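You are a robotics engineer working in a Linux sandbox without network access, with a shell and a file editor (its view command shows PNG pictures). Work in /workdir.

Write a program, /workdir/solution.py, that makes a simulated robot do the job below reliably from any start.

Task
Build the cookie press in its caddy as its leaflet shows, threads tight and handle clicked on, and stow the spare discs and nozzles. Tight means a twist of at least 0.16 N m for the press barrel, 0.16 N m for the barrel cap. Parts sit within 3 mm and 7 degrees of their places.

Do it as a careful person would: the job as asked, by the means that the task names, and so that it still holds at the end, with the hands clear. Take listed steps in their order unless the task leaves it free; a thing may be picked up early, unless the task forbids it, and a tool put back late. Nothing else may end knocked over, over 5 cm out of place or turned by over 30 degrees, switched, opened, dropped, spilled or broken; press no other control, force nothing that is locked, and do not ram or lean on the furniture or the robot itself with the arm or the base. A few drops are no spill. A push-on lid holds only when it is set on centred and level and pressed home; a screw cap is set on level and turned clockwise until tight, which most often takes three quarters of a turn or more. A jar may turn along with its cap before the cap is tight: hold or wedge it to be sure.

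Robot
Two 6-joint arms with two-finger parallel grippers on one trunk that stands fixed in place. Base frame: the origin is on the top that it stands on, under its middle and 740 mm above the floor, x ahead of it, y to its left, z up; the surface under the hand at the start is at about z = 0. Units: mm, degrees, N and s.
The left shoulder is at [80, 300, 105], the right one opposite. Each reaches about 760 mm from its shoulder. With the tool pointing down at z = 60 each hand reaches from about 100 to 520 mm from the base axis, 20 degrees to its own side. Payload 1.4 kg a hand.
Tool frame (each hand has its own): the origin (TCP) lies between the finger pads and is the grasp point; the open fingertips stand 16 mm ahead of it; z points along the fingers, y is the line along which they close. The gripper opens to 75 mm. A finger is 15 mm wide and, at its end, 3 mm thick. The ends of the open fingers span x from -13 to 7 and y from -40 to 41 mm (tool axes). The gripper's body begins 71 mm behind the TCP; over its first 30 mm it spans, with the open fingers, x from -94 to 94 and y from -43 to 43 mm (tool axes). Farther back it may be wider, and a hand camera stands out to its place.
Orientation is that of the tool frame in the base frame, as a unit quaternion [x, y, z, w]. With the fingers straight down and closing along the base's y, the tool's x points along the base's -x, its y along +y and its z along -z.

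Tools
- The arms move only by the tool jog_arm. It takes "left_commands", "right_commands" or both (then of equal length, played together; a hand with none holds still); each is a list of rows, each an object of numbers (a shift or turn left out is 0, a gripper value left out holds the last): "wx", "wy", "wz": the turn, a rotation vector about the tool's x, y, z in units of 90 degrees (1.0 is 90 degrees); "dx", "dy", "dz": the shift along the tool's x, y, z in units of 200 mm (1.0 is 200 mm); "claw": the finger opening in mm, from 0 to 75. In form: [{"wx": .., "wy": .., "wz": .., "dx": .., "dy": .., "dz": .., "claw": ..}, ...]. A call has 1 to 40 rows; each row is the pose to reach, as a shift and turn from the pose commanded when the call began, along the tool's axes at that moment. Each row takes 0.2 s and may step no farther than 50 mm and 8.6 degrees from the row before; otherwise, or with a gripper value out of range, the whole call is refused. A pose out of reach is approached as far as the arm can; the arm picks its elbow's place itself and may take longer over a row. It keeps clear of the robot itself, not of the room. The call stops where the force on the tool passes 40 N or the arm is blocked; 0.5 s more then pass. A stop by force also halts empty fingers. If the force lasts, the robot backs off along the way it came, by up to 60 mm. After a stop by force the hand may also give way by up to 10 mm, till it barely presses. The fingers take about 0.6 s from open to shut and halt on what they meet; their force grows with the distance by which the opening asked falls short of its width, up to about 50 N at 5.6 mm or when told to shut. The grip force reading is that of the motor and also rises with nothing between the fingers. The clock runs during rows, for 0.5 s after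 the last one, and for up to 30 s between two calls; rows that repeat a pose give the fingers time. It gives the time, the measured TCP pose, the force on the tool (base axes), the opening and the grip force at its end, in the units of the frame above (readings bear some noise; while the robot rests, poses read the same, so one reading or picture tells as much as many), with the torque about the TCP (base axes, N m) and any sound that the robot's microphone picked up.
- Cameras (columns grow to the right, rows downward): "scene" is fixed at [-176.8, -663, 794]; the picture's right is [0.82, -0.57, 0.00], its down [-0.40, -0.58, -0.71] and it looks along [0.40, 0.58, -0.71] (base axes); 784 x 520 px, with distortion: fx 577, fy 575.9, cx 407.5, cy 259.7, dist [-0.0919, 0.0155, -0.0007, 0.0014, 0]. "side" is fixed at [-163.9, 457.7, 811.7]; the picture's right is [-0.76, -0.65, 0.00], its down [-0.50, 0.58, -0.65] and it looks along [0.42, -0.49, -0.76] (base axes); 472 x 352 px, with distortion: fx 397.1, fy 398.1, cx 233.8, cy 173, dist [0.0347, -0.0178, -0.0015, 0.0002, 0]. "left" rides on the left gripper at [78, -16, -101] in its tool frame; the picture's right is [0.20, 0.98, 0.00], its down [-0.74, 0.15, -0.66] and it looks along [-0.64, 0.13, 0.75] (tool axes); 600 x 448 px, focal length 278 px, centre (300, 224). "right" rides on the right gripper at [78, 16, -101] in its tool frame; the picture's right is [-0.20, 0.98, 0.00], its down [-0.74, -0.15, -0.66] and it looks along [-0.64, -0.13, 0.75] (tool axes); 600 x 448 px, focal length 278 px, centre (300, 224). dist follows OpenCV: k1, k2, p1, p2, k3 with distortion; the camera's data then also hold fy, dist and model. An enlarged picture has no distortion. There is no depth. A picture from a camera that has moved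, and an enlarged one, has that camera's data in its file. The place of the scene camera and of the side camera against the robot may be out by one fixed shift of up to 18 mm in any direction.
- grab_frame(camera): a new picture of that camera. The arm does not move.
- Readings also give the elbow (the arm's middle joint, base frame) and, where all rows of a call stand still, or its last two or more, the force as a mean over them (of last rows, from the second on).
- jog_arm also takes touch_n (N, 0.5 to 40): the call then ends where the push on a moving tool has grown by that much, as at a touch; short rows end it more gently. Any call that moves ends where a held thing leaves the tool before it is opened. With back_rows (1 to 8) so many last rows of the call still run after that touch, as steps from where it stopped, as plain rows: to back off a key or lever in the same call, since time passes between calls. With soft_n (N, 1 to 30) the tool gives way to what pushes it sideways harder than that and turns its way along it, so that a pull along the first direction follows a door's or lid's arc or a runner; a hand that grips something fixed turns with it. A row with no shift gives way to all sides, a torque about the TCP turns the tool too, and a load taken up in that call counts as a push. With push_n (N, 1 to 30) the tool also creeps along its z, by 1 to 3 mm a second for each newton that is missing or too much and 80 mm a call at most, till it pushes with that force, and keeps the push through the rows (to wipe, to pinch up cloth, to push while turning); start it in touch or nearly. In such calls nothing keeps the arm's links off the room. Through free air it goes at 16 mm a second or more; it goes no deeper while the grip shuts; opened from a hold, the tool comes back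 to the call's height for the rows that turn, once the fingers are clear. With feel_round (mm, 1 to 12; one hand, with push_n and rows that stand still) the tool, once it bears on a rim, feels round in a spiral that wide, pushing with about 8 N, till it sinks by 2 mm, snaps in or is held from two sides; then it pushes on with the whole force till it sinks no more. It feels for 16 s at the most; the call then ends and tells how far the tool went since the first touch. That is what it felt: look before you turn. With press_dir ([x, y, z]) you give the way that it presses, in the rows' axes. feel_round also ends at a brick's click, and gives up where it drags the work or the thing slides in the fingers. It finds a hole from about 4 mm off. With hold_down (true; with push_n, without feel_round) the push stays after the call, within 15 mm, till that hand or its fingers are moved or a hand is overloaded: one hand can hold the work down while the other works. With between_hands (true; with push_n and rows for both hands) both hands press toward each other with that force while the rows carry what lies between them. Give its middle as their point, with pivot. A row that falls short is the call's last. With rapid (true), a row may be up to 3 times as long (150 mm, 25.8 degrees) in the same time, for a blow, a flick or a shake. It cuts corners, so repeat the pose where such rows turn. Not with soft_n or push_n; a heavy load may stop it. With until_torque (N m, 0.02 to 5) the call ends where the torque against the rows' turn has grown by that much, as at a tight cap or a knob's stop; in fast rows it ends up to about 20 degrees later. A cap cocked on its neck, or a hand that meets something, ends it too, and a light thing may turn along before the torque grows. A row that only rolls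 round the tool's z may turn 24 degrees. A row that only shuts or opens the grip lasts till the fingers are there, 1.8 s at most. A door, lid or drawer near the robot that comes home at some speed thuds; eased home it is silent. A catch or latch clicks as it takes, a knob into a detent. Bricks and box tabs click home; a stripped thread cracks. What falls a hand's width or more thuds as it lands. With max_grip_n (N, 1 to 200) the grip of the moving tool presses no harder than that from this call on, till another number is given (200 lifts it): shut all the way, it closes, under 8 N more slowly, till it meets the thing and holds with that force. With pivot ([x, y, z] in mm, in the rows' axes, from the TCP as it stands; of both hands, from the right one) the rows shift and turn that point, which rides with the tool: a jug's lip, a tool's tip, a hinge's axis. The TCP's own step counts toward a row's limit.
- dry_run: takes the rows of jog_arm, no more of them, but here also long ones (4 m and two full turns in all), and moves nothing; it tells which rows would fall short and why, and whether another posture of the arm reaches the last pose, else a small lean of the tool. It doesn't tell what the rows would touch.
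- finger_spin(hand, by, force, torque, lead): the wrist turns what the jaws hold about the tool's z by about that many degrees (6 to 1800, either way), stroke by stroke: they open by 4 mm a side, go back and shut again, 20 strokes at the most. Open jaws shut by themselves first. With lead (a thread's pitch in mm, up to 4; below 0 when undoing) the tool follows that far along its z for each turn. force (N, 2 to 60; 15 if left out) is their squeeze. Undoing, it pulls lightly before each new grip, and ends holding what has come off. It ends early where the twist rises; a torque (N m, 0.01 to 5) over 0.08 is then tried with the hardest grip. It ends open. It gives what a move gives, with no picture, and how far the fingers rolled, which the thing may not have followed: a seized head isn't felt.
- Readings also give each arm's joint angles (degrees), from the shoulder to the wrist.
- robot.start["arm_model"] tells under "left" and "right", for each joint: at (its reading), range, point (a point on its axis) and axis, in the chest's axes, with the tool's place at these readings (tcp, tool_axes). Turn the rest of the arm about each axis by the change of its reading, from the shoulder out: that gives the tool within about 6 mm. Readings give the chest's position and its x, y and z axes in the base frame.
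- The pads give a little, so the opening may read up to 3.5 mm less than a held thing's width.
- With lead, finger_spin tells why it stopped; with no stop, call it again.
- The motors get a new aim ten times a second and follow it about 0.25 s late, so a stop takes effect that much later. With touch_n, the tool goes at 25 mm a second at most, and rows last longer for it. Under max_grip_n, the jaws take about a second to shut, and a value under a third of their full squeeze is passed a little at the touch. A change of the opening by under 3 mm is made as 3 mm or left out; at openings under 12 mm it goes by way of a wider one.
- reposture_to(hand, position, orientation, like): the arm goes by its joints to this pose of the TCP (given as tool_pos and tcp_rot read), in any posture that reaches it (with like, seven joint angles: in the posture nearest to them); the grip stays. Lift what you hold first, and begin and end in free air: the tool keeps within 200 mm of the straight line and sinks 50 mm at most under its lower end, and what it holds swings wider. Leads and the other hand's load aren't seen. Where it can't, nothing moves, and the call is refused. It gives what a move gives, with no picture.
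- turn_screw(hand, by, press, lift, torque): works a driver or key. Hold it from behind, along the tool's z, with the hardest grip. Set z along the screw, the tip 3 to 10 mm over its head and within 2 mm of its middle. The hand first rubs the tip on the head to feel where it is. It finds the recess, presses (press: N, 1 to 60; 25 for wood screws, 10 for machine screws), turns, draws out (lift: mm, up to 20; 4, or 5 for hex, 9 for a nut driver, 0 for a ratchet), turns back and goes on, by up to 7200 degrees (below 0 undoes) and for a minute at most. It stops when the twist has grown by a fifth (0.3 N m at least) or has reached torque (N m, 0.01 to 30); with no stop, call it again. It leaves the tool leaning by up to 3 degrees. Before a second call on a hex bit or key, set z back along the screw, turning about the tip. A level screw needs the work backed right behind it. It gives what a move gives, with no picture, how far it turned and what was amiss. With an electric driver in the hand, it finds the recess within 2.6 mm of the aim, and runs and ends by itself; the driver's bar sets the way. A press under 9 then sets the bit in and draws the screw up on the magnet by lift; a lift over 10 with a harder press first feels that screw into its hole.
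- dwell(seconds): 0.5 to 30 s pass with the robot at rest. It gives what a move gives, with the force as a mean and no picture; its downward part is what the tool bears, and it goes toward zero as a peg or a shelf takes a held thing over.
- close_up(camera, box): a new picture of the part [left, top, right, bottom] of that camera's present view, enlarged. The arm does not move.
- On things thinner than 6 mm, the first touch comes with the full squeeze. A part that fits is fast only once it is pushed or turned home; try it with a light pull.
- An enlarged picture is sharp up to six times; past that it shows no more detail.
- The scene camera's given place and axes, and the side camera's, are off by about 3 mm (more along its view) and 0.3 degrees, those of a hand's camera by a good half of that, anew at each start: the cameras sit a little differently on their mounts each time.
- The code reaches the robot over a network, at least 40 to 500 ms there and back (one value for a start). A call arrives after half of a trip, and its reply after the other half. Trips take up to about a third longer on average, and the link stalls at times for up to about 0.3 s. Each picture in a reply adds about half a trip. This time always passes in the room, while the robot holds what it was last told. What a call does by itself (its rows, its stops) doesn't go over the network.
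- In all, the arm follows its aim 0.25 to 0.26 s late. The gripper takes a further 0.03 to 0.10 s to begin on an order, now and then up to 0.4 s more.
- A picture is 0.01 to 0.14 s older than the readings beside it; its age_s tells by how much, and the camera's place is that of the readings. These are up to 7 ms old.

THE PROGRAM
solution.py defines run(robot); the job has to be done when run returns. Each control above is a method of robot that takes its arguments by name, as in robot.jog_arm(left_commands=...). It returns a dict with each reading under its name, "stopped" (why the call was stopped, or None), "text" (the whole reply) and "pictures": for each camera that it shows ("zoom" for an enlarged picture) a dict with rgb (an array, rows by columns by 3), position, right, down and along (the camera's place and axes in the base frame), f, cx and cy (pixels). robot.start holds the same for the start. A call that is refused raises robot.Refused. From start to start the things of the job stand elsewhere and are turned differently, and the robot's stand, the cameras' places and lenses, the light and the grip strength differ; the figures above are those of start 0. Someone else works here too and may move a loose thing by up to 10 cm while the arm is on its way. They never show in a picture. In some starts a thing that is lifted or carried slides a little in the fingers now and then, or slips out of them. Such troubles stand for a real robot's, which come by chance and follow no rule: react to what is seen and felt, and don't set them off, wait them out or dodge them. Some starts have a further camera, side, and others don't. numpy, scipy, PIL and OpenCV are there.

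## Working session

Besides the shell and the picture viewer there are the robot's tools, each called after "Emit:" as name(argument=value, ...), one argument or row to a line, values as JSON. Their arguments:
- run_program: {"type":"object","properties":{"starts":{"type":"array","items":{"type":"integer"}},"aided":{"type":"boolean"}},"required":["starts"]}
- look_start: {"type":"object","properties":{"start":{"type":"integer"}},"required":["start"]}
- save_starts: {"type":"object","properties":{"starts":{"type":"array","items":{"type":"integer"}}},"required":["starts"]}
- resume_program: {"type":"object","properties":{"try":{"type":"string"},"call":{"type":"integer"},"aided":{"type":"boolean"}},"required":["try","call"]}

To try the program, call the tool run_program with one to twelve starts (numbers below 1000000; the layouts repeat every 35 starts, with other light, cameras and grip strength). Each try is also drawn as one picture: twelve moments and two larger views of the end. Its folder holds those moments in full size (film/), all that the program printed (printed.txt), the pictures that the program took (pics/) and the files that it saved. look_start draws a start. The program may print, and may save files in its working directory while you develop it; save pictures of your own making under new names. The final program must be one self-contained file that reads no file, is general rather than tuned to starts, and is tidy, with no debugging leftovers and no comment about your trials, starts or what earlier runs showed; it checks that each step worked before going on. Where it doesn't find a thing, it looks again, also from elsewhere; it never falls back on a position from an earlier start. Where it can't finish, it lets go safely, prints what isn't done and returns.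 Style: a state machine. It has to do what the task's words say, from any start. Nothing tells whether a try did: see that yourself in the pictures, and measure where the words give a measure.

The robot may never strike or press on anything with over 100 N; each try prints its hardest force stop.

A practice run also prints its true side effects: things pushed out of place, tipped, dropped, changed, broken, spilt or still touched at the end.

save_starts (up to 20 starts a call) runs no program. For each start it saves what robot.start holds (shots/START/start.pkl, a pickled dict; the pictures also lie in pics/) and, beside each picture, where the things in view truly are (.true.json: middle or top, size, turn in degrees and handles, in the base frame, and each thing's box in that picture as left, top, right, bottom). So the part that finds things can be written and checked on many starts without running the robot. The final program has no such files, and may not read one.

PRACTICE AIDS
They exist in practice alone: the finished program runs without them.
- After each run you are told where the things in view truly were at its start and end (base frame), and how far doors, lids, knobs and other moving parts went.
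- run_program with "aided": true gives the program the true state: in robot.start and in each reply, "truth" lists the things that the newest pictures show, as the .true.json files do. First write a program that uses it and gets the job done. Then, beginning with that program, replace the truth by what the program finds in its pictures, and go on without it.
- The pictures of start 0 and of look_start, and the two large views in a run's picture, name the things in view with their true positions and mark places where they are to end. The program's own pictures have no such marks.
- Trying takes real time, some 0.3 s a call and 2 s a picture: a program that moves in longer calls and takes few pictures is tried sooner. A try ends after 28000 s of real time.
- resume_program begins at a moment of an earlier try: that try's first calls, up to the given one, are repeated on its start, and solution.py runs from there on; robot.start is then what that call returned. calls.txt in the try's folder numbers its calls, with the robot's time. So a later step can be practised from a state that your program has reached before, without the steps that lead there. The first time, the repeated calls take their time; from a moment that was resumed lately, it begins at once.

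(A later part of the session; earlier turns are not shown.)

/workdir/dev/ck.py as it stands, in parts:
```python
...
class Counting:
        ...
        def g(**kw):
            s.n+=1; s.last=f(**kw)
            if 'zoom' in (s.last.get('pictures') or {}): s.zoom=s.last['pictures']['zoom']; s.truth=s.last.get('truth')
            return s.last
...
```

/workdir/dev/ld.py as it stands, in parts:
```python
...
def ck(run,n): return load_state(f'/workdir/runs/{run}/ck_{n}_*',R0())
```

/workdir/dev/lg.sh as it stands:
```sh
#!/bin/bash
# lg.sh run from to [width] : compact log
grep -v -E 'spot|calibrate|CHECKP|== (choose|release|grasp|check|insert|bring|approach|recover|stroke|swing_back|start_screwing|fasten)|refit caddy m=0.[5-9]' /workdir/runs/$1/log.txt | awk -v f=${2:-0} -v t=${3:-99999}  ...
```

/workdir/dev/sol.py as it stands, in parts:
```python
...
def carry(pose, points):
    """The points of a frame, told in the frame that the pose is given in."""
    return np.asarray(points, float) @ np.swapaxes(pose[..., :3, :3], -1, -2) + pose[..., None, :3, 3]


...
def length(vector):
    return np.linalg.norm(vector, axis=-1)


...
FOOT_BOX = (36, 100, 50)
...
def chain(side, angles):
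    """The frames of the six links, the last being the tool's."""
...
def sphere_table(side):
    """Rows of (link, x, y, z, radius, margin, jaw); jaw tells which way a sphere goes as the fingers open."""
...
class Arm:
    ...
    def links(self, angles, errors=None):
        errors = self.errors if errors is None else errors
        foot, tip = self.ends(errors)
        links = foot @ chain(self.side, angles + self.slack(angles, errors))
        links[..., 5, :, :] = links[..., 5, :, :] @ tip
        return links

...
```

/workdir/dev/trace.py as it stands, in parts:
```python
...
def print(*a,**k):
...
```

```bash
cd /workdir; cat dev/trace.py | head -150; cat dev/ck.py; cat dev/ld.py
```

```text
import time
from PIL import Image
np.set_printoptions(suppress=True,linewidth=200,precision=1)
NAMES={'cookie press caddy':'caddy','six-sided foot ring':'ring','plunger':'plunger','icing nozzle':'nozzle','press barrel':'barrel','barrel cap':'cap','plunger handle':'handle','disc drainer':'drainer',**{c+' pattern disc':c for c in('red',*SLOTS)}}
class T: n=0; log=None; robot=None; job=None; C=None; t0=time.time(); saved=0
def say(*a):
    print(T.robot.n,*a,file=T.log,flush=True)
def shot(tag,v,sh,pose,scene):
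    im=(255*(np.clip(v.rgb,0,255)/255)**0.7).astype(np.uint8)
    P,n,e=outline(sh,pose,v,scene)
    if len(P):
        uv,n=v.trace(pose,P,n)
        for p,ok in zip(uv,nearest_edges(v,uv,n,e,0.8)[1]>0.5): cv2.circle(im,tuple((p*8).round().astype(int)),8,(0,255,0) if ok else (255,0,255),-1,cv2.LINE_AA,3)
    cv2.putText(im,f'{T.n} {tag}',(5,18),0,0.6,(0,0,255),2); Image.fromarray(im).save(f'd{T.n:03d}.jpg',quality=85); T.n+=1
def versus(thing,pose):
    tr=getattr(T.robot,'truth',None) or []; job=T.job
    for t in tr:
        if NAMES.get(t['name'])=='caddy': T.C=shift(*t['centre'][:2])@turn(Z,t['yaw'])
    if T.C is None or not job.caddy.known: return ''
    D=job.caddy.pose@invert(T.C); m=carry(pose,[thing.shape.middle])[0]
    c=[(m-carry(D,[t['centre']])[0],t) for t in tr if NAMES.get(t['name'])==thing.name]
    if not c: return 'no truth'
    d,t=min(c,key=lambda x:length(x[0])); return f"err {d} tilt {t['tilt']} incaddy {carry(invert(T.C),[t['centre']])[0]}"
def dump(kind,thing,v,fit,k):
    job=T.job; pic=dict(T.robot.zoom); pic['rgb']=cv2.imencode('.png',pic['rgb'])[1]
    arm=min(job.arms,key=lambda a:length((a.tool()@a.lens)[:3,3]-v.eye))
    pickle.dump(dict(kind=kind,name=thing.name,pic=pic,cam=v.pose,fit=tuple(fit),tool=arm.tool(),opening=arm.opening,truth=T.robot.truth,C=T.C,seat=k.get('seat'),
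      things=[(t.name,t.pose if t.known else None,t is thing,t.base.name if t.base else None) for t in job.world.things]),open(f'd{T.n:03d}.pkl','wb'))
def trace(kind,*a,**k):
    if kind=='state':
        job,state=a; T.job=job; say('==',state.__name__,job.step.name,f"t={(T.robot.last or T.robot.start).get('time_s')} real={time.time()-T.t0:.0f}")
        if state.__name__=='approach': p=job.plan; say('   plan',job.thing.name,p.arm.name,'lean',p.grip.lean,'final' if p.final else f'stop {p.target.place[:3,3]}',round(p.cost),'from',p.source.place[:3,3])
        if state.__name__ in('choose','take_stock') and T.robot.n>T.saved and KEEP: T.saved=T.robot.n; slim(job); save_state(job,T.robot,state.__name__+'_'+job.step.name)
    elif kind=='trouble':
        if not isinstance(a[0],Setback): import traceback; say('!! EXC',traceback.format_exc())
    elif kind=='grasp':
        job=a[0]; say('   grasp',job.arm.opening,twist_between(job.tool,job.arm.tool()))
    elif kind=='down':
        job=a[0]; say('   down',a[1],twist_between(job.tool,job.arm.tool()),np.array(job.arm.reading[job.arm.name+'_ft_force']),job.arm.reading.get('heard') or '')
    elif kind=='stroke':
        job=a[0]; say('   stroke',np.round(a[1:]),'z',round(job.height(),1),'Tz',round(job.arm.reading[job.arm.name+'_torque'][2],2),(job.arm.reading['stopped'] or '')[-30:],job.arm.reading.get('heard') or '')
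    else:
        thing,v,sh,fit=a; job=T.job; scene=k.get('scene') or job.world.scene([thing])
        extra=f"score {k['score']:.2f} at {fit.pose[:3,3]}" if 'score' in k else f"off {twist_between(k['seat'],fit.pose)}" if 'seat' in k else f"moved {twist_between(thing.pose,fit.pose)[:3 if kind=='approach' else 6]}"
        say(f'   [{T.n}]',kind,thing.name,f'm={fit.match:.2f}',extra,versus(thing,fit.pose) if thing.name not in('caddy','drainer') else ''); dump(kind,thing,v,fit,k); shot(kind+' '+thing.name,v,sh,fit.pose,scene)
_print=print
def print(*a,**k):
    if 'file' not in k and T.log:
        say('!!',*a)
        if str(a[0]).startswith('CHECK'): return
        r=T.robot.last or {}
        if r.get('stopped'): say('!! stopped:',r['stopped'],r.get('heard'))
        for key in r:
            if 'out of reach' in key: say('!! short:',str(r[key])[:160])
    _print(*a,**k)
def slim(job):
    for L in job.survey.lookouts.values():
        for k in('rgb','tones','hues','lattice_rays'): L.view.__dict__.pop(k,None)
    F=job.world.furniture; F.field=np.minimum(F.field,150)
KEEP=True; RESUME=None; UNTIL=None
def run(robot):
    T.robot=robot=Counting(robot); T.log=open('log.txt','w'); say('clock',time.strftime('%H:%M:%S'))
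    if RESUME:
        job=load_state(RESUME,robot); T.saved=robot.n; state=getattr(job,RESUME.split('ck_')[1].split('_',1)[1].rstrip('*').rsplit('_',1)[0])
    else: job=Job(robot); state=job.wake
    if UNTIL: UNTIL(job)
    try: job.run(state); job.report()
    except Exception:
        import traceback; say(traceback.format_exc()); raise
    import resource; say('clock',time.strftime('%H:%M:%S'),'rss',resource.getrusage(resource.RUSAGE_SELF).ru_maxrss//1000)
import pickle, io, glob
class Counting:
    def __init__(s,robot,n=0): s._r=robot; s.n=n; s.start=robot.start; s.Refused=robot.Refused; s.last=None
    def __getattr__(s,k):
        f=getattr(s._r,k)
        def g(**kw):
            s.n+=1; s.last=f(**kw)
            if 'zoom' in (s.last.get('pictures') or {}): s.zoom=s.last['pictures']['zoom']; s.truth=s.last.get('truth')
            return s.last
        return g
def _ids():
    d={id(k):('kind',n) for n,k in KINDS.items()}; d.update({id(k.shape):('shape',n) for n,k in KINDS.items()}); return d
def save_state(obj,robot,tag):
    ids=_ids()
    class Pk(pickle.Pickler):
        def persistent_id(s,o):
            if isinstance(o,Counting): return ('robot',0)
            if isinstance(o,type) and globals().get(o.__name__) is o and o.__module__==Arm.__module__: return ('cls',o.__name__)
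            if isinstance(o,np.ndarray) and o.dtype==np.float32 and o.ndim==2 and o.shape[1]==3 and len(o)>100000: return ('places',0)
            return ids.get(id(o))
    import gzip
    with gzip.open(f'ck_{robot.n}_{tag}.pkl','wb',compresslevel=1) as f: Pk(f).dump(obj)
    print('CHECKPOINT',tag,'call',robot.n)
def load_state(path,robot):
    class Un(pickle.Unpickler):
        def persistent_load(s,p):
            if p[0]=='places': return Furniture().places
            return robot if p[0]=='robot' else globals()[p[1]] if p[0]=='cls' else KINDS[p[1]] if p[0]=='kind' else KINDS[p[1]].shape
    import gzip
    path=glob.glob(path)[0]
    if robot is not None: robot.n=int(path.split('ck_')[1].split('_')[0])
    return Un(gzip.open(path,'rb')).load()
import sys,glob,os
os.environ['OMP_NUM_THREADS']='1'
import numpy as np
src=''.join(open(f).read() for f in sorted(glob.glob('/workdir/src/*.py')))+open('/workdir/dev/ck.py').read()
exec(src,globals())
def trace(*a,**k): pass
np.set_printoptions(suppress=True,linewidth=200,precision=1)
class R0:
    n=0
def ck(run,n): return load_state(f'/workdir/runs/{run}/ck_{n}_*',R0())
```

```bash
cd /workdir; sed -n 100,165p runs/039_start80/log.txt | cut -c1-170; ls runs/039_start80/*.pkl | grep ck_; sed -n 160,172p runs/039_start80/calls.txt | cut -c1-300; cat dev/o1.py
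```

```text
141    [49] approach purple m=0.53 moved [-0.3 -1.4  0.6] err [ 7.6 -2.9  0.6] tilt 90 incaddy [-251.9  218.6   26. ]
141 == grasp purple t=None real=427
146    grasp 3.1 [-0.3  0.4 -1.4  0.1 -0.1  0.1]
147 == bring purple t=296.8 real=440
149    [50] refit caddy m=0.48 moved [ 3.3  2.5 -0.6 -0.1 -0.3 -1.2] 
149    [51] in hand purple m=0.36 moved [-0.5  2.7 -1.1 -0.   0.5  0.3] err [-0.3  3.4 -2.2] tilt 90 incaddy [-60.6 -24.1  73. ]
149    [52] slid purple m=0.35 moved [ -0.6   5.9  -2.  -12.   -0.2   0.5] err [-0.5  6.6 -3.2] tilt 90 incaddy [-60.6 -24.1  73. ]
149 == insert purple t=None real=457
153    [53] refit caddy m=0.46 moved [ 1.4  0.2 -0.6 -0.1 -0.4  0.2] 
155    down 4.0 [-0.7  0.5  4.2  0.1  0.1 -0.3] [-1.   0.2  0.3] 
156    down -5.0 [-0.9  1.4 -1.6  0.3  0.1 -0.4] [-0.1  0.   4.8] 
156 == release purple t=312.1 real=474
159 == check purple t=316.1 real=480
161    [54] refit caddy m=0.59 moved [-0.6 -2.4 -1.4 -0.1 -0.6 -0.6] 
161    [55] check purple m=0.79 off [ 0.6 -0.  -0.   0.   0.3  1. ] err [ 0.8 -0.7 -0. ] tilt 92 incaddy [-64.7 -20.1  34. ]
161 == choose purple t=None real=486
161 !! CHECKPOINT choose_purple call 161
161 == vet nozzle t=None real=486
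161 == approach nozzle t=None real=486
161    plan nozzle left lean -15 final 47 from [ 9.4 72.6  0. ]
163    [56] approach nozzle m=0.78 moved [ 0.8 -0.5 -0. ] err [-0.  0. -0.] tilt 0 incaddy [ -86.5 -144.5   20. ]
163 == grasp nozzle t=None real=500
165 !! Setback: the left arm was stopped
165 !! short: row 1 (row 1: the arm would meet the robot's body; short by 3.0 mm and 0.0 degrees)
165 == recover nozzle t=331.1 real=502
167 == choose nozzle t=333.6 real=505
167 !! CHECKPOINT choose_nozzle call 167
167 == vet nozzle t=333.6 real=506
167 == approach nozzle t=333.6 real=506
167    plan nozzle left lean -30 final 73 from [10.2 72.1  0. ]
169    [57] approach nozzle m=0.83 moved [-1.3  0.8  0.2] err [-1.1  0.9  0.2] tilt 0 incaddy [ -86.5 -144.5   20. ]
169 == grasp nozzle t=None real=510
171 !! Setback: the left arm was stopped
171 !! short: row 1 (row 1: the arm would meet the robot's body; short by 3.0 mm and 0.0 degrees)
171 == recover nozzle t=338.6 real=513
173 == choose nozzle t=341.2 real=516
173 !! CHECKPOINT choose_nozzle call 173
173 == vet nozzle t=341.2 real=517
173 == approach nozzle t=341.2 real=517
173    plan nozzle left lean -15 final 80 from [ 9.  72.9  0. ]
175    [58] approach nozzle m=0.76 moved [ 1.1 -0.4  0. ] err [-0.2  0.4  0. ] tilt 0 incaddy [ -86.5 -144.5   20. ]
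175 == grasp nozzle t=None real=522
177 !! Setback: the left arm was stopped
177 !! short: row 1 (row 1: the arm would meet the robot's body; short by 5.0 mm and 0.0 degrees)
177 == recover nozzle t=346.6 real=525
179 == choose nozzle t=349.2 real=529
179 !! CHECKPOINT choose_nozzle call 179
179 == vet nozzle t=349.2 real=533
179 == approach nozzle t=349.2 real=533
179    plan nozzle left lean -30 final 94 from [10.1 72.5  0. ]
181    [59] approach nozzle m=0.86 moved [-1.3  0.2  0.1] err [-1.3  0.7  0.1] tilt 0 incaddy [ -86.5 -144.5   20. ]
181 == grasp nozzle t=None real=541
183 !! Setback: the left arm was stopped
183 !! short: row 2 (row 2: the arm would meet the robot's body; short by 7.0 mm and 0.0 degrees)
183 == recover nozzle t=357.9 real=544
185 == choose nozzle t=360.5 real=547
185 !! CHECKPOINT choose_nozzle call 185
185 == vet nozzle t=360.5 real=548
185 == approach nozzle t=360.5 real=548
185    plan nozzle right lean -15 final 28 from [403.2  -9.3   0. ]
189    [60] approach nozzle m=0.75 moved [ 0.6 -2.7 -0.1] err [ 1.6  1.9 -0.1] tilt 0 incaddy [  0.7 247.   20. ]
189 == grasp nozzle t=None real=570
198    grasp 20.7 [ 0.7 -0.1 -0.3 -0.1 -0.2  0.1]
199 == bring nozzle t=390.6 real=586
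201    [61] refit caddy m=0.71 moved [ 0.   0.3 -1.4  0.3 -0.   0.1] 
201    [62] in hand nozzle m=0.74 moved [ 0.2 -0.  -0.3 -0.1  0.2 -0. ] err [ 0.  -1.  -1.4] tilt 1 incaddy [64.6 26.1 86. ]
runs/039_start80/ck_115_choose_blue.pkl
runs/039_start80/ck_139_choose_yellow.pkl
runs/039_start80/ck_161_choose_purple.pkl
runs/039_start80/ck_167_choose_nozzle.pkl
runs/039_start80/ck_173_choose_nozzle.pkl
runs/039_start80/ck_179_choose_nozzle.pkl
runs/039_start80/ck_185_choose_nozzle.pkl
runs/039_start80/ck_215_choose_nozzle.pkl
runs/039_start80/ck_243_choose_nozzle.pkl
runs/039_start80/ck_269_choose_nozzle.pkl
runs/039_start80/ck_276_choose_nozzle.pkl
runs/039_start80/ck_283_choose_nozzle.pkl
runs/039_start80/ck_289_choose_nozzle.pkl
runs/039_start80/ck_295_choose_nozzle.pkl
runs/039_start80/ck_29_take_stock_green.pkl
runs/039_start80/ck_301_choose_nozzle.pkl
runs/039_start80/ck_307_choose_nozzle.pkl
runs/039_start80/ck_313_choose_nozzle.pkl
runs/039_start80/ck_320_choose_nozzle.pkl
runs/039_start80/ck_326_choose_nozzle.pkl
runs/039_start80/ck_332_choose_nozzle.pkl
runs/039_start80/ck_338_choose_nozzle.pkl
runs/039_start80/ck_344_choose_nozzle.pkl
runs/039_start80/ck_373_choose_ring.pkl
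runs/039_start80/ck_404_choose_red.pkl
runs/039_start80/ck_424_choose_barrel.pkl
runs/039_start80/ck_445_choose_barrel.pkl
runs/039_start80/ck_502_choose_barrel.pkl
runs/039_start80/ck_543_choose_plunger.pkl
runs/039_start80/ck_609_choose_cap.pkl
runs/039_start80/ck_646_choose_handle.pkl
runs/039_start80/ck_65_choose_green.pkl
runs/039_start80/ck_89_choose_green.pkl
160 319.3 s jog_arm
161 319.4 s close_up
162 328.9 s jog_arm
163 329.0 s close_up
164 330.2 s jog_arm
165 331.1 s jog_arm
166 331.9 s reposture_to
167 333.6 s jog_arm
168 336.5 s jog_arm
169 336.6 s close_up
170 337.8 s jog_arm
171 338.6 s jog_arm
172 339.4 s reposture_to
from ld import *
import pickle,collections
o=pickle.load(open('/workdir/runs/038_start31/self.pkl','rb'))
print('mean time',np.mean([x[5] for x in o]))
def gaps(side,q,opening=46):
    T_=sphere_table(side); links=chain(side,q); local=T_[:,1:4]+T_[:,6:]*[0,opening/2,0]
    s=np.concatenate([carry(links[i],local[T_[:,0]==i]) for i in range(6)]); link,r=T_[:,0],T_[:,4]
    hand,trunk=link>=4,link<=1
    own=(length(s[hand,None]-s[None,trunk])-r[hand,None]-r[trunk]).min()
    f=[(length(np.maximum(np.abs(s[link==5]-[60,k*side*300,0])-FOOT_BOX,0))-r[link==5]).min() for k in(1,-1)]
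    m=link>=2; mast=(np.hypot(s[m,0]+0.31*np.maximum(s[m,2]-60,0),s[m,1])-np.where(s[m,2]-r[m]<90,50,32)-r[m]).min()
    To=sphere_table(-side); lo=chain(-side,REST); so=np.concatenate([carry(lo[i],To[To[:,0]==i,1:4]) for i in range(6)])
    oth=(length(s[m,None]-so[None])-r[m,None]-To[:,4]).min()
    return np.array([own,*f,mast,oth])
D=[(p,s,l,q,'no clear posture' not in t,gaps(s,q),t) for p,s,l,q,t,_,_ in o]
if __name__=='__main__':
    C=collections.defaultdict(list)
    for p,s,l,q,ok,g,t in D: C[p,s,l].append((ok,g))
    last=None
    for (p,s,l),v in C.items():
        if (p,s)!=last: print('\n',p,'LR'[s<0],end=' ')
        last=(p,s); print(f"{l}:{sum(a for a,_ in v)}/{len(v)}",end=' ')
    print()
    G=np.array([d[5] for d in D]); ok=np.array([d[4] for d in D])
    for j,n in enumerate(['own','foot','otherfoot','mast','other']):
        rest=np.delete(G,j,1).min(1)>22
        print(n,' '.join(f"{a}:{ok[m].sum()}/{m.sum()}" for a in range(-12,45,3) for m in [rest&(G[:,j]>=a)&(G[:,j]<a+3)] if m.any()))
```

```bash
cd /workdir/dev; cat > o3.py <<'E'
from ld import *
import glob,re
def gaps(side,q,opening=46):
    T_=sphere_table(side); links=chain(side,q); local=T_[:,1:4]+T_[:,6:]*[0,opening/2,0]
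    s=np.concatenate([carry(links[i],local[T_[:,0]==i]) for i in range(6)]); link,r=T_[:,0],T_[:,4]
    hand,trunk=link>=4,link<=1
    own=(length(s[hand,None]-s[None,trunk])-r[hand,None]-r[trunk]).min()
    f=[(length(np.maximum(np.abs(s[link==5]-[60,k*side*300,0])-FOOT_BOX,0))-r[link==5]).min() for k in(1,-1)]
    m=link>=2; g=(np.hypot(s[m,0]+0.31*np.maximum(s[m,2]-60,0),s[m,1])-np.where(s[m,2]-r[m]<90,50,32)-r[m])
    return np.array([own,*f,g.min()]),s[m][g.argmin()],r[m][g.argmin()]
for n in (167,173,179,185,276,283,289,295,301,307,313,320,326,332,338,344):
    job=ck('039_start80',n); a=job.arms[0]; q=a.troubles[-1] if a.troubles else None
    if q is None: continue
    t=chain(1,q)[5]
    print(n,job.plan.grip.lean,'rise',round(job.plan.source.rise),'q',q,'tcp',t[:3,3],'z',t[:3,2].round(2)*100,*gaps(1,q),len(a.barred))
E
python o3.py; python o1.py | tail -7 | cut -c1-400
```

```text
167 -15 rise 52 q [ 123.8  -17.8  137.4   52.3  103.  -112.4] tcp [-4.5 65.7 65.3] z [ 11. -24. -96.] [ 81.1  67.7 246.6  -3.1] [-20.1  44.1  53.9] 1.5 0
173 -30 rise 52 q [135.8 -14.  141.3  47.7 119.  -95.5] tcp [-7.  69.4 63.2] z [ 28. -40. -87.] [ 84.9  64.  246.7  -3.3] [-18.7  44.4  54.3] 1.5 0
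179 -15 rise 52 q [ 123.9  -17.9  137.4   52.3  103.5 -112.4] tcp [-3.9 65.  66.5] z [ 11. -25. -96.] [ 81.1  67.8 245.7  -4. ] [-19.4  43.3  55.1] 1.5 0
185 -30 rise 52 q [ 133.8  -25.1  149.9   40.6  117.  -114.3] tcp [-7.1 69.9 60.7] z [ 17. -48. -86.] [ 62.   38.2 251.8   3. ] [-24.8  48.5  52.2] 1.5 0
276 -15 rise 52 q [ 124.   -18.   137.6   52.2  103.4 -112.4] tcp [-3.9 65.8 65.7] z [ 12. -24. -96.] [ 80.4  67.  246.5  -3.3] [-19.4  44.2  54.3] 1.5 0
283 -15 rise 52 q [ 124.4  -17.9  137.6   52.   103.3 -111.9] tcp [-5.6 66.  65.4] z [ 11. -25. -96.] [ 81.   67.7 247.   -2.4] [-21.2  44.3  54.1] 1.5 0
289 -30 rise 52 q [136.1 -14.2 141.4  47.5 119.1 -95.3] tcp [-8.4 69.2 64. ] z [ 28. -41. -87.] [ 85.4  65.  246.7  -2.9] [-20.2  44.2  55.3] 1.5 0
295 -30 rise 52 q [ 133.8  -25.1  150.1   40.7  117.5 -114.6] tcp [-5.2 70.  60.6] z [ 18. -48. -86.] [ 60.9  36.5 251.5   2.2] [-22.8  48.6  51.9] 1.5 0
301 -15 rise 52 q [ 124.1  -17.9  137.5   52.2  103.4 -112.6] tcp [-4.4 65.5 65.6] z [ 11. -24. -96.] [ 80.6  67.1 246.4  -3.2] [-20.   43.9  54.2] 1.5 0
307 -30 rise 52 q [136.3 -14.4 141.5  47.6 119.3 -95.1] tcp [-7.7 70.  64.1] z [ 28. -41. -87.] [ 84.4  64.1 247.4  -2.5] [-19.5  45.   55.4] 1.5 0
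313 -30 rise 52 q [ 133.6  -25.6  150.1   40.7  117.4 -114.8] tcp [-5.2 69.7 62.1] z [ 18. -48. -86.] [ 60.8  37.  251.2   2. ] [-22.9  48.3  53.6] 1.5 0
320 -15 rise 52 q [ 123.7  -17.8  137.2   52.7  102.9 -112.5] tcp [-4.  65.8 66.2] z [ 11. -24. -97.] [ 81.   68.1 246.6  -3.2] [-19.5  44.2  54.7] 1.5 0
326 -30 rise 52 q [135.8 -14.3 141.3  47.7 119.2 -95.4] tcp [-6.6 68.7 64.8] z [ 28. -41. -87.] [ 85.2  64.5 245.8  -4.2] [-18.2  43.6  56. ] 1.5 0
332 -30 rise 52 q [ 133.9  -25.1  150.2   40.2  117.1 -114.5] tcp [-6.8 70.1 59.6] z [ 17. -48. -86.] [ 61.6  37.1 252.    3.1] [-24.5  48.8  51. ] 1.5 0
338 -15 rise 52 q [ 123.9  -17.7  137.1   52.7  103.3 -112.5] tcp [-4.1 65.7 66.3] z [ 12. -24. -96.] [ 81.   68.  246.6  -3.2] [-19.6  44.1  54.7] 1.5 0
344 -15 rise 52 q [ 124.   -17.9  137.4   52.5  102.9 -112.3] tcp [-5.2 66.6 65.6] z [ 11. -24. -97.] [ 80.6  67.9 247.6  -1.9] [-20.8  45.   54.2] 1.5 0
 (-10, -130) L 0:7/9 10:7/8 20:7/8 30:3/8 40:3/8 50:3/9 60:2/9 70:2/8 -15:3/8 -30:2/6 -45:4/8 -60:3/7 
 (-10, -130) R 0:6/9 10:7/7 20:7/7 30:6/7 40:6/7 50:6/7 60:3/6 70:2/6 -15:6/8 -30:4/9 -45:6/8 -60:4/7 
own -6:1/1 6:1/1 12:2/2 24:3/3 27:2/2 33:2/2 36:3/3 39:2/2 42:2/2
foot -12:0/2 -9:0/7 -6:2/14 -3:2/12 0:2/9 3:8/12 6:7/17 9:11/16 12:9/10 15:5/5 18:18/18 21:15/15 24:9/9 27:10/10 30:6/6 33:6/6 36:9/9 39:10/10 42:4/4
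otherfoot -12:0/4 -9:0/13 -6:0/27 -3:8/26 0:2/8 3:12/18 6:17/28 9:5/14 12:9/9 15:7/7 18:17/17 21:14/14 24:10/10 27:5/5 30:5/5 33:6/6 36:5/5 39:2/2 42:8/8
mast -12:3/9 -9:4/7 -6:6/11 -3:1/3 0:7/10 3:11/12 6:17/17 9:10/10 12:21/21 15:9/9 18:17/17 21:13/13 24:13/13 27:7/7 30:31/31 33:6/6 36:10/10 39:5/5 42:7/7
other 9:1/1 15:1/1 18:1/1 24:2/2 30:1/1 39:5/5 42:4/4
```

```bash
cd /workdir; grep -n "Setback\|short:\|stopped:" runs/039_start{7,8,19,31,47,50,65}/log.txt | cut -c1-200; grep -c . runs/039_start80/calls.txt; grep dry_run runs/039_start80/calls.txt | head -30
```

```text
runs/039_start7/log.txt:163:255 !! Setback: the left arm was stopped
runs/039_start7/log.txt:164:255 !! short: row 1 (row 1: the arm would meet the robot's body; short by 4.0 mm and 0.0 degrees)
runs/039_start7/log.txt:190:300 !! Setback: there is no way to take the nozzle part to its place
runs/039_start7/log.txt:196:310 !! Setback: there is no way to take the nozzle part to its place
runs/039_start8/log.txt:198:293 !! Setback: the fingers did not get round the ring part
runs/039_start19/log.txt:121:167 !! Setback: the nozzle part is not where it was
runs/039_start19/log.txt:159:210 !! Setback: the left arm was stopped
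runs/039_start19/log.txt:160:210 !! short: row 1 (row 1: the arm would meet the robot's body; short by 3.0 mm and 0.0 degrees)
runs/039_start19/log.txt:204:269 !! Setback: there is no way to take the nozzle part to its place
runs/039_start19/log.txt:210:273 !! Setback: there is no way to take the nozzle part to its place
runs/039_start31/log.txt:144:209 !! Setback: the right arm was stopped
runs/039_start31/log.txt:145:209 !! short: row 2 (row 2: the arm would meet the robot's body; short by 9.0 mm and 0.0 degrees)
runs/039_start31/log.txt:182:246 !! Setback: there is no way to take the nozzle part to its place
runs/039_start31/log.txt:260:350 !! Setback: the red part did not go in
runs/039_start31/log.txt:281:377 !! Setback: the red part is not in its place
runs/039_start47/log.txt:157:234 !! Setback: the nozzle part is not where it was
runs/039_start50/log.txt:180:291 !! Setback: there is no way to take the nozzle part to its place
runs/039_start50/log.txt:186:295 !! Setback: there is no way to take the nozzle part to its place
runs/039_start50/log.txt:192:300 !! Setback: there is no way to take the nozzle part to its place
runs/039_start50/log.txt:379:596 !! Setback: the handle part is not where it was
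runs/039_start65/log.txt:229:336 !! Setback: the red part did not go in
runs/039_start65/log.txt:326:488 !! Setback: there is no way to take the cap part to its place
648
```

```bash
cd /workdir; ls runs | grep -E "start(10|45)$"; for r in $(ls runs | grep -E "start(10|45)$"); do echo $r; grep -E "plan nozzle|Setback" runs/$r/log.txt | cut -c1-150; done; grep -E "plan nozzle" runs/039_start80/log.txt | cut -c1-120; cat dev/lay.txt | cut -c1-200 | head -40
```

```text
032_start10
032_start10
179    plan nozzle left lean -30 final 69 from [13.6 71.8  0. ]
179 !! Setback: the left arm has no free way
181    plan nozzle left lean -30 final 69 from [13.6 71.8  0. ]
181 !! Setback: the left arm has no free way
181    plan nozzle left lean -30 final 69 from [13.6 71.8  0. ]
181 !! Setback: the left arm has no free way
181    plan nozzle left lean -30 final 69 from [13.6 71.8  0. ]
181 !! Setback: the left arm has no free way
181    plan nozzle left lean -30 final 69 from [13.6 71.8  0. ]
181 !! Setback: the left arm has no free way
181    plan nozzle left lean -30 final 69 from [13.6 71.8  0. ]
181 !! Setback: the left arm has no free way
181    plan nozzle left lean -30 final 69 from [13.6 71.8  0. ]
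181 !! Setback: the left arm has no free way
181    plan nozzle left lean -30 final 69 from [13.6 71.8  0. ]
181 !! Setback: the left arm has no free way
181    plan nozzle left lean -30 final 69 from [13.6 71.8  0. ]
181 !! Setback: the left arm has no free way
181    plan nozzle left lean -30 final 69 from [13.6 71.8  0. ]
181 !! Setback: the left arm has no free way
181    plan nozzle left lean -30 final 69 from [13.6 71.8  0. ]
181 !! Setback: the left arm has no free way
181    plan nozzle left lean -30 final 69 from [13.6 71.8  0. ]
181 !! Setback: the left arm has no free way
181    plan nozzle left lean -30 final 69 from [13.6 71.8  0. ]
181 !! Setback: the left arm has no free way
181    plan nozzle left lean -30 final 69 from [13.6 71.8  0. ]
181 !! Setback: the left arm has no free way
181    plan nozzle left lean -30 final 70 from [13.6 71.8  0. ]
181 !! Setback: the left arm has no free way
181    plan nozzle left lean -30 final 70 from [13.6 71.8  0. ]
181 !! Setback: the left arm has no free way
181    plan nozzle left lean -30 final 70 from [13.6 71.8  0. ]
181 !! Setback: the left arm has no free way
181    plan nozzle left lean -30 final 70 from [13.6 71.8  0. ]
181 !! Setback: the left arm has no free way
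181    plan nozzle left lean -30 final 70 from [13.6 71.8  0. ]
181 !! Setback: the left arm has no free way
181    plan nozzle left lean -30 final 70 from [13.6 71.8  0. ]
181 !! Setback: the left arm has no free way
181    plan nozzle left lean -30 final 70 from [13.6 71.8  0. ]
181 !! Setback: the left arm has no free way
181    plan nozzle left lean -30 final 70 from [13.6 71.8  0. ]
181 !! Setback: the left arm has no free way
181    plan nozzle left lean -30 final 70 from [13.6 71.8  0. ]
181 !! Setback: the left arm has no free way
181    plan nozzle left lean -30 final 70 from [13.6 71.8  0. ]
181 !! Setback: the left arm has no free way
181    plan nozzle left lean -30 final 70 from [13.6 71.8  0. ]
181 !! Setback: the left arm has no free way
181    plan nozzle left lean -30 final 70 from [13.6 71.8  0. ]
181 !! Setback: the left arm has no free way
181    plan nozzle left lean -30 final 70 from [13.6 71.8  0. ]
181 !! Setback: the left arm has no free way
181    plan nozzle left lean -30 final 70 from [13.6 71.8  0. ]
181 !! Setback: the left arm has no free way
181    plan nozzle left lean -30 final 70 from [13.6 71.8  0. ]
181 !! Setback: the left arm has no free way
181    plan nozzle left lean -30 final 70 from [13.6 71.8  0. ]
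181 !! Setback: the left arm has no free way
181    plan nozzle left lean -30 final 70 from [13.6 71.8  0. ]
181 !! Setback: the left arm has no free way
181    plan nozzle left lean -30 final 70 from [13.6 71.8  0. ]
181 !! Setback: the left arm has no free way
181    plan nozzle left lean -30 final 70 from [13.6 71.8  0. ]
181 !! Setback: the left arm has no free way
181    plan nozzle left lean -30 final 70 from [13.6 71.8  0. ]
181 !! Setback: the left arm has no free way
181    plan nozzle left lean -30 final 70 from [13.6 71.8  0. ]
181 !! Setback: the left arm has no free way
181    plan nozzle left lean -30 final 70 from [13.6 71.8  0. ]
181 !! Setback: the left arm has no free way
181    plan nozzle left lean -30 final 74 from [13.6 71.8  0. ]
181 !! Setback: the left arm has no free way
181    plan nozzle left lean -30 final 75 from [13.6 71.8  0. ]
181 !! Setback: the left arm has no free way
181    plan nozzle left lean -30 final 76 from [13.6 71.8  0. ]
181 !! Setback: the left arm has no free way
181    plan nozzle left lean -30 final 76 from [13.6 71.8  0. ]
181 !! Setback: the left arm has no free way
181    plan nozzle left lean -30 final 76 from [13.6 71.8  0. ]
181 !! Setback: the left arm has no free way
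181    plan nozzle left lean -30 final 76 from [13.6 71.8  0. ]
181 !! Setback: the left arm has no free way
181    plan nozzle left lean -30 final 76 from [13.6 71.8  0. ]
181 !! Setback: the left arm has no free way
181    plan nozzle left lean -30 final 76 from [13.6 71.8  0. ]
181 !! Setback: the left arm has no free way
181    plan nozzle left lean -30 final 76 from [13.6 71.8  0. ]
181 !! Setback: the left arm has no free way
181    plan nozzle left lean -30 final 76 from [13.6 71.8  0. ]
181 !! Setback: the left arm has no free way
181    plan nozzle left lean -30 final 76 from [13.6 71.8  0. ]
181 !! Setback: the left arm has no free way
181    plan nozzle left lean -30 final 76 from [13.6 71.8  0. ]
181 !! Setback: the left arm has no free way
377 !! Setback: the cap part is not where it was
388 !! Setback: there is no way to take the cap part to its place
396 !! Setback: there is no way to take the cap part to its place
161    plan nozzle left lean -15 final 47 from [ 9.4 72.6  0. ]
167    plan nozzle left lean -30 final 73 from [10.2 72.1  0. ]
173    plan nozzle left lean -15 final 80 from [ 9.  72.9  0. ]
179    plan nozzle left lean -30 final 94 from [10.1 72.5  0. ]
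185    plan nozzle right lean -15 final 28 from [403.2  -9.3   0. ]
215    plan nozzle left lean 0 final 14 from [176.2 323.3   0. ]
243    plan nozzle left lean 0 final 12 from [244.3 349.2   0. ]
269    plan nozzle left lean -15 final 47 from [ 8.7 72.7  0. ]
276    plan nozzle left lean -15 final 80 from [10.  72.4  0. ]
283    plan nozzle left lean -30 final 92 from [ 9.1 72.5  0. ]
289    plan nozzle left lean -30 final 110 from [ 9.  72.5  0. ]
295    plan nozzle left lean -15 final 123 from [ 9.9 72.7  0. ]
301    plan nozzle left lean -30 final 135 from [ 9.9 72.3  0. ]
307    plan nozzle left lean -30 final 156 from [ 9.8 72.8  0. ]
313    plan nozzle left lean -15 final 168 from [ 9.8 72.5  0. ]
320    plan nozzle left lean -30 final 174 from [10.  72.7  0. ]
326    plan nozzle left lean -30 final 202 from [10.1 72.5  0. ]
332    plan nozzle left lean -15 final 182 from [ 9.7 72.6  0. ]
338    plan nozzle left lean -15 final 183 from [10.2 72.5  0. ]
0 True cap(427,-373) blue(387,121) caddy(308,-163 y-109 t0) drilled rail(350,390) green(448,77) N(125,173) N(151,86) N(172,332) N(482,266) plunger(250,-516) hdl(438,-264) barrel(211,-401 y-179 t93) pu
1 True cap(143,-381) blue(379,85) caddy(283,-197 y-89 t0) green(413,18) N(111,-139) N(183,-290) N(220,58) N(385,193) plunger(332,-618) hdl(207,-591) barrel(417,-209 y6 t93) purple(424,77) red(325,65 y
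2 True cap(402,-420) blue(362,211) caddy(210,-105 y-41 t0) disc drainer(367,183 y-69 t0) green(425,171) N(191,118) N(232,311) N(341,61) N(509,249) plunger(409,-21) hdl(401,-312) barrel(421,-167 y108 t
3 True cap(117,-100) blue(364,259) caddy(291,-5 y-90 t0) disc drainer(361,230 y-87 t0) green(413,201) N(114,94) N(187,64) N(366,325) N(408,380) plunger(442,-271) hdl(199,-346) barrel(404,42 y-92 t93) 
4 True cap(173,-106) blue(399,287) caddy(294,6 y-87 t0) disc drainer(395,259 y-90 t0) green(445,227) N(200,396) N(346,360) N(380,-35) N(401,116) plunger(412,-255) hdl(172,-227) barrel(446,-160 y179 t9
5 True cap(255,-236) blue(424,303) caddy(250,1 y-129 t0) disc drainer(415,276 y-97 t0) green(461,238) N(162,231) N(304,195) N(436,167) N(480,6) plunger(419,-120) hdl(484,-288) barrel(226,-371 y-93 t93
6 True cap(529,-371) blue(387,220) caddy(337,-72 y17 t0) disc drainer(383,192 y-88 t0) green(434,162) N(114,-1) N(291,95) N(411,52) N(615,175) plunger(431,-233) hdl(192,-415) barrel(179,-232 y121 t93)
7 True cap(187,-371) blue(270,240) caddy(267,-21 y31 t0) disc drainer(268,212 y-86 t0) drilled rail(300,440) green(320,184) N(-14,204) N(392,193) N(412,315) plunger(173,-188) hdl(343,-272) barrel(447,
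8 True cap(375,-530) blue(334,-29) caddy(280,-318 y169 t0) green(378,-90) N(56,-100) N(158,126) N(195,-91) N(210,32) plunger(282,-639) hdl(294,-476) barrel(101,-514 y120 t93) purple(379,-30) red(283,-
9 True cap(177,-190) blue(336,163) caddy(290,-122 y-91 t0) drilled rail(350,390) green(380,101) N(93,86) N(184,197) N(192,112) N(441,68) plunger(438,-168) hdl(362,-526) barrel(426,-68 y177 t93) purple
10 True cap(318,-46) blue(334,237) caddy(154,-16 y-91 t0) disc drainer(326,209 y-96 t0) green(372,172) N(11,73) N(185,318) N(254,343) N(401,-21) plunger(148,-213) hdl(323,-244) barrel(198,-347 y-42 t9
11 True cap(159,-306) blue(336,110) caddy(311,-266 y-84 t0) green(352,37) N(112,14) N(156,-192) N(287,-49) N(447,-7) plunger(385,-593) hdl(269,-618) barrel(468,-324 y64 t93) purple(377,91) red(279,105
12 True cap(106,-167) blue(330,319) caddy(313,37 y-88 t0) disc drainer(327,290 y-85 t0) green(380,263) N(193,98) N(455,329) N(456,257) N(516,452) plunger(501,-315) hdl(387,-334) barrel(354,-203 y143 t
13 True cap(186,-322) blue(388,288) caddy(267,2 y-88 t0) disc drainer(381,260 y-94 t0) green(429,225) N(121,53) N(136,-33) N(381,24) N(384,155) plunger(80,-56) hdl(234,-234) barrel(359,-203 y-176 t93)
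14 True cap(192,-77) blue(403,278) caddy(300,-20 y-90 t0) disc drainer(405,249 y-77 t0) green(461,229) N(106,426) N(149,39) N(287,310) N(448,31) plunger(307,-342) hdl(308,-228) barrel(444,-220 y-126 t
15 True cap(411,-247) blue(387,197) caddy(300,-120 y-90 t0) drilled rail(350,390) green(445,150) N(95,97) N(214,-118) N(260,236) N(367,318) plunger(139,-432) hdl(125,-113) barrel(427,-45 y-99 t93) pur
16 True cap(116,-25) blue(379,232) caddy(339,-49 y-101 t0) disc drainer(375,203 y-88 t0) green(427,173) N(185,229) N(257,247) N(268,348) N(595,183) plunger(203,-428) hdl(347,-347) barrel(214,-54 y71 t
17 True cap(114,-170) blue(407,275) caddy(256,36 y177 t0) disc drainer(400,247 y-94 t0) green(447,212) N(144,256) N(175,180) N(439,365) N(557,283) plunger(383,-311) hdl(259,-315) barrel(384,-170 y145 
18 True cap(237,-161) blue(406,354) caddy(242,36 y166 t0) disc drainer(398,326 y-95 t0) green(446,290) N(155,191) N(222,296) N(413,164) N(548,312) plunger(308,218) hdl(323,-226) barrel(514,-289 y-133 
19 True cap(380,-143) blue(376,511) caddy(333,199 y-87 t0) green(422,452) N(73,521) N(157,305) N(169,214) N(257,585) plunger(220,-69) hdl(515,-59) barrel(163,91 y163 t93) purple(421,512) red(327,482 y
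20 True cap(66,-468) blue(403,74) caddy(344,-201 y-87 t0) green(437,7) N(191,-205) N(210,181) N(237,-42) N(441,173) plunger(269,-458) hdl(234,-353) barrel(388,-489 y48 t93) purple(448,66) red(349,55 y
21 True cap(430,-222) blue(386,441) caddy(343,63 y1 t0) disc drainer(379,413 y-93 t0) green(427,379) N(259,244) N(259,415) N(390,153) N(468,260) plunger(235,-62) hdl(394,-53) barrel(134,-119 y125 t93)
22 True cap(181,-301) blue(371,225) caddy(233,-56 y-88 t0) disc drainer(359,199 y-105 t0) green(400,156) N(42,113) N(120,-16) N(230,235) N(418,26) plunger(377,-289) hdl(347,-429) barrel(365,-121 y131 
23 True cap(371,-534) blue(382,88) caddy(291,-208 y-88 t0) green(448,52) N(207,-172) N(228,224) N(392,194) N(398,-198) plunger(310,-442) hdl(110,-464) barrel(436,-350 y-7 t93) purple(423,106) red(348,
24 True cap(221,-704) blue(320,-99) caddy(309,-403 y-90 t0) green(337,-172) N(146,-84) N(423,3) N(424,-458) N(587,-98) plunger(443,-668) hdl(362,-690) barrel(32,-642 y118 t93) purple(361,-117) red(263
25 True cap(295,-138) blue(370,341) caddy(228,85 y13 t0) disc drainer(368,313 y-84 t0) green(420,286) N(194,275) N(225,228) N(226,481) N(558,261) plunger(364,-407) hdl(282,-330) barrel(459,-281 y139 t
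26 True cap(217,86) blue(399,176) caddy(327,-127 y-5 t0) disc drainer(389,149 y-101 t0) green(432,108) N(123,32) N(271,375) N(282,310) N(324,19) plunger(290,-236) hdl(235,-21) barrel(346,-371 y-82 t93
27 True cap(426,-492) blue(269,-222) caddy(304,-513 y-85 t0) green(292,-293) N(163,-471) N(386,-202) N(426,-182) N(441,-298) plunger(503,-798) hdl(410,-611) barrel(93,-585 y115 t93) purple(312,-236) r
28 True cap(239,-337) blue(380,167) caddy(309,-103 y-94 t0) drilled rail(350,390) green(422,104) N(181,-56) N(191,139) N(257,169) N(400,272) plunger(136,-353) hdl(476,-381) barrel(350,-359 y131 t93) p
29 True cap(393,-206) blue(370,61) caddy(187,-131 y-97 t0) green(423,8) N(134,195) N(314,-174) N(369,164) N(483,-174) plunger(200,-520) hdl(154,-393) barrel(360,-329 y24 t93) purple(414,68) red(324,26
30 True cap(413,30) blue(375,254) caddy(295,-60 y-91 t0) disc drainer(369,226 y-93 t0) green(417,191) N(142,180) N(184,-86) N(256,291) N(310,362) plunger(116,-124) hdl(404,-383) barrel(366,-269 y176 t
31 True cap(387,103) blue(314,306) caddy(243,-19 y-98 t0) disc drainer(300,281 y-109 t0) green(337,234) N(53,151) N(128,-98) N(245,412) N(348,399) plunger(323,-439) hdl(242,-266) barrel(375,-293 y-15 
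32 True cap(182,-431) blue(393,234) caddy(278,-164 y-95 t0) disc drainer(388,206 y-90 t0) green(438,175) N(136,154) N(232,338) N(313,393) N(543,263) plunger(514,-374) hdl(91,-41) barrel(506,-275 y-169
33 True cap(425,-163) blue(312,219) caddy(300,-120 y-90 t0) drilled rail(350,390) green(351,155) N(115,-97) N(217,-32) N(304,92) N(411,-65) plunger(449,-434) hdl(273,-446) barrel(187,-252 y-62 t93) pu
34 True cap(123,-30) blue(352,221) caddy(311,-60 y-97 t0) disc drainer(338,196 y-108 t0) green(375,150) N(115,84) N(192,153) N(209,6) N(479,301) plunger(122,-393) hdl(332,-266) barrel(389,-424 y-1 t93
```

```bash
cd /workdir; cat dev/n2.py; cat dev/o2.py; cat /tmp/ed.py; for r in 7:240:262 19:195:215 31:196:212; do IFS=: read s a b <<<"$r"; dev/lg.sh 039_start$s $a $b; echo; done
```

```text
from ld import *
import pickle,json,time
exec(open('fake.py').read().split('\n',1)[1].replace('F.build()','F.build([])'))
def sim(n,verbose=True):
    w=fakeworld(n,True); caddy=w.named('caddy')[0]; placed=[]; out=[]
    for step in leaflet_steps():
        goal=caddy.pose@step.seat; things=sorted([t for t in w.named(step.name) if t not in placed],key=lambda t:length(t.middle-goal[:3,3]))
        if not things: out.append('?'); continue
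        th=things[0]; s=''; t0=time.time()
        for k in range(5):
            p=plan_transfer(w,th,step,goal)
            if p is None: s+='NONE'; break
            s+=f'{p.arm.name[0]}{p.grip.lean}' + ('' if p.final else '>')
            if p.final: break
            th.put(p.target.place)
        if 'NONE' in s or '>' in s or p.cost>90 or step.name in('plunger','cap','handle'): out.append(f'{step.name[:3]}:{s}'+(f'({p.cost:.0f})' if p and p.cost>60 else '')+(f' {time.time()-t0:.0f}s' if time.time()-t0>8 else ''))
        th.put(step.seat,caddy); placed.append(th)
    print(n,' '.join(out),flush=True)
if __name__=='__main__':
    for n in map(int,sys.argv[1:]): sim(n)
from ld import *
import time
job=ck('036_start31',int(sys.argv[1])); w=job.world
for a in job.arms: a.barred=[]; a.troubles=[]; a.angles=REST.astype(float)
for t in w.things: t.__dict__.setdefault('seer',None)
w.daring=0; step=[s for s in job.steps if not s.part][0]
th=[t for t in w.named('nozzle') if not t.base][0]; goal=job.caddy.pose@step.seat
for pos in [(10,189),(-3,253),(54,153),(60,-175),(115,-215),(5,-200)]:
    th.put(shift(*pos)); print(pos)
    for a in job.arms: a.barred=[]
    for d in (0,0,0,6,12):
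        w.daring=d; t0=time.time(); p=plan_transfer(w,th,step,goal)
        if not p: print('  none',d,round(time.time()-t0,1)); continue
        q=p.arm.solve(raised(p.source.place@p.grip.pose,p.source.rise*np.array([0,.65,1])))
        r=w.route(p.arm,REST.astype(float),q[2],46); r2=w.route(p.arm,q[2],REST.astype(float),46)
        print('  ',d,p.arm.name,p.grip.lean,p.final,round(p.cost),q[0],p.arm.own_gap(q,46),r is not None,r2 is not None,round(time.time()-t0,1)); p.arm.barred.append(q[0])
def sub(path,a,b,count=1):
    p='/workdir/'+path; s=open(p).read()
    assert s.count(a)>=1, (path,'missing',a[:60])
    assert count==0 or s.count(a)==count, (path,'count',s.count(a),a[:60])
    open(p,'w').write(s.replace(a,b))
240 down 4.0 [0.1 -1.8 10.6 0.1 -0.1 0.1] [0.3 -0.7 2.8] 
242 down stirred [0.8 -0.5 0.6 0.4 -0.3 0.2] [0.8 0.2 0.5] 
243 down -5.0 [0.7 -0.6 -1.1 0.3 -0.4 0.2] [-0.9 -0.3 2.2] 
247 [69] check nozzle m=0.75 off [0.6 -0.2 -0.4 0 0.7 0 ] err [0.8 0.9 -0.4] tilt 0 incaddy [65.5 -23 34 ]
247 == vet nozzle
250 plan nozzle left lean 0 final 31 from [-10.1 201.9 0 ]
253 [70] approach nozzle m=0.70 moved [2.9 2.4 0.3] err [0.7 -0.6 0.3] tilt 0 incaddy [-125 337.6 20 ]
255 !! the left arm was stopped
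255 !! short: row 1 (row 1: the arm would meet the robot's body; short by 4.0 mm and 0.0 degrees)
257 == vet nozzle
259 plan nozzle left lean -15 final 49 from [-7.2 204.3 0 ]
261 [71] approach nozzle m=0.75 moved [0.7 0.5 0.7] err [1.3 -0.1 0.7] tilt 0 incaddy [-125 337.6 20 ]

200 down 4.0 [0.4 -0.6 6.8 0 0.1 0 ] [-0.2 0.5 0.6] 
201 down -5.0 [0.6 -0.3 -0.1 0 0 0 ] [0.6 -0.1 2.8] 
205 [63] check nozzle m=0.73 off [0.9 -0.6 -1 -0.1 0.4 0 ] err [0.5 -0.2 -1 ] tilt 0 incaddy [66.4 24.6 34 ]
205 == vet nozzle
207 plan nozzle left lean -15 final 29 from [152.8 301.5 0 ]
209 [64] approach nozzle m=0.76 moved [-5.4 2.9 0.6] err [-2.8 -1 0.6] tilt 0 incaddy [-115.1 -170.2 20 ]
210 !! the left arm was stopped
210 !! short: row 1 (row 1: the arm would meet the robot's body; short by 3.0 mm and 0.0 degrees)
212 == vet nozzle
212 plan nozzle left lean -30 final 54 from [147.4 304.4 0 ]
214 [65] approach nozzle m=0.81 moved [-0.1 0.1 0.5] err [-2.8 -1 0.5] tilt 0 incaddy [-115.1 -170.2 20 ]

198 down 4.0 [-0.2 0.1 4.8 0.2 -0.1 0.3] [0.2 -0.6 -0.2] 
199 down -5.0 [0.1 0.4 -0.5 0.2 0 0.3] [0.7 0.7 5.5] 
203 [64] check nozzle m=0.63 off [0.2 -0.6 0.7 -0.2 0.1 0 ] err [-0.2 -0.2 0.7] tilt 0 incaddy [66.2 24.5 34 ]
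203 == vet nozzle
204 plan nozzle right lean 0 final 18 from [59.2 152.3 0 ]
206 [65] approach nozzle m=0.63 moved [-3 0.5 -1.8] err [-2.4 1.5 -1.8] tilt 0 incaddy [-141.9 -211.8 20 ]
209 !! the right arm was stopped
209 !! short: row 2 (row 2: the arm would meet the robot's body; short by 9.0 mm and 0.0 degrees)
211 == vet nozzle
212 == vet nozzle
```

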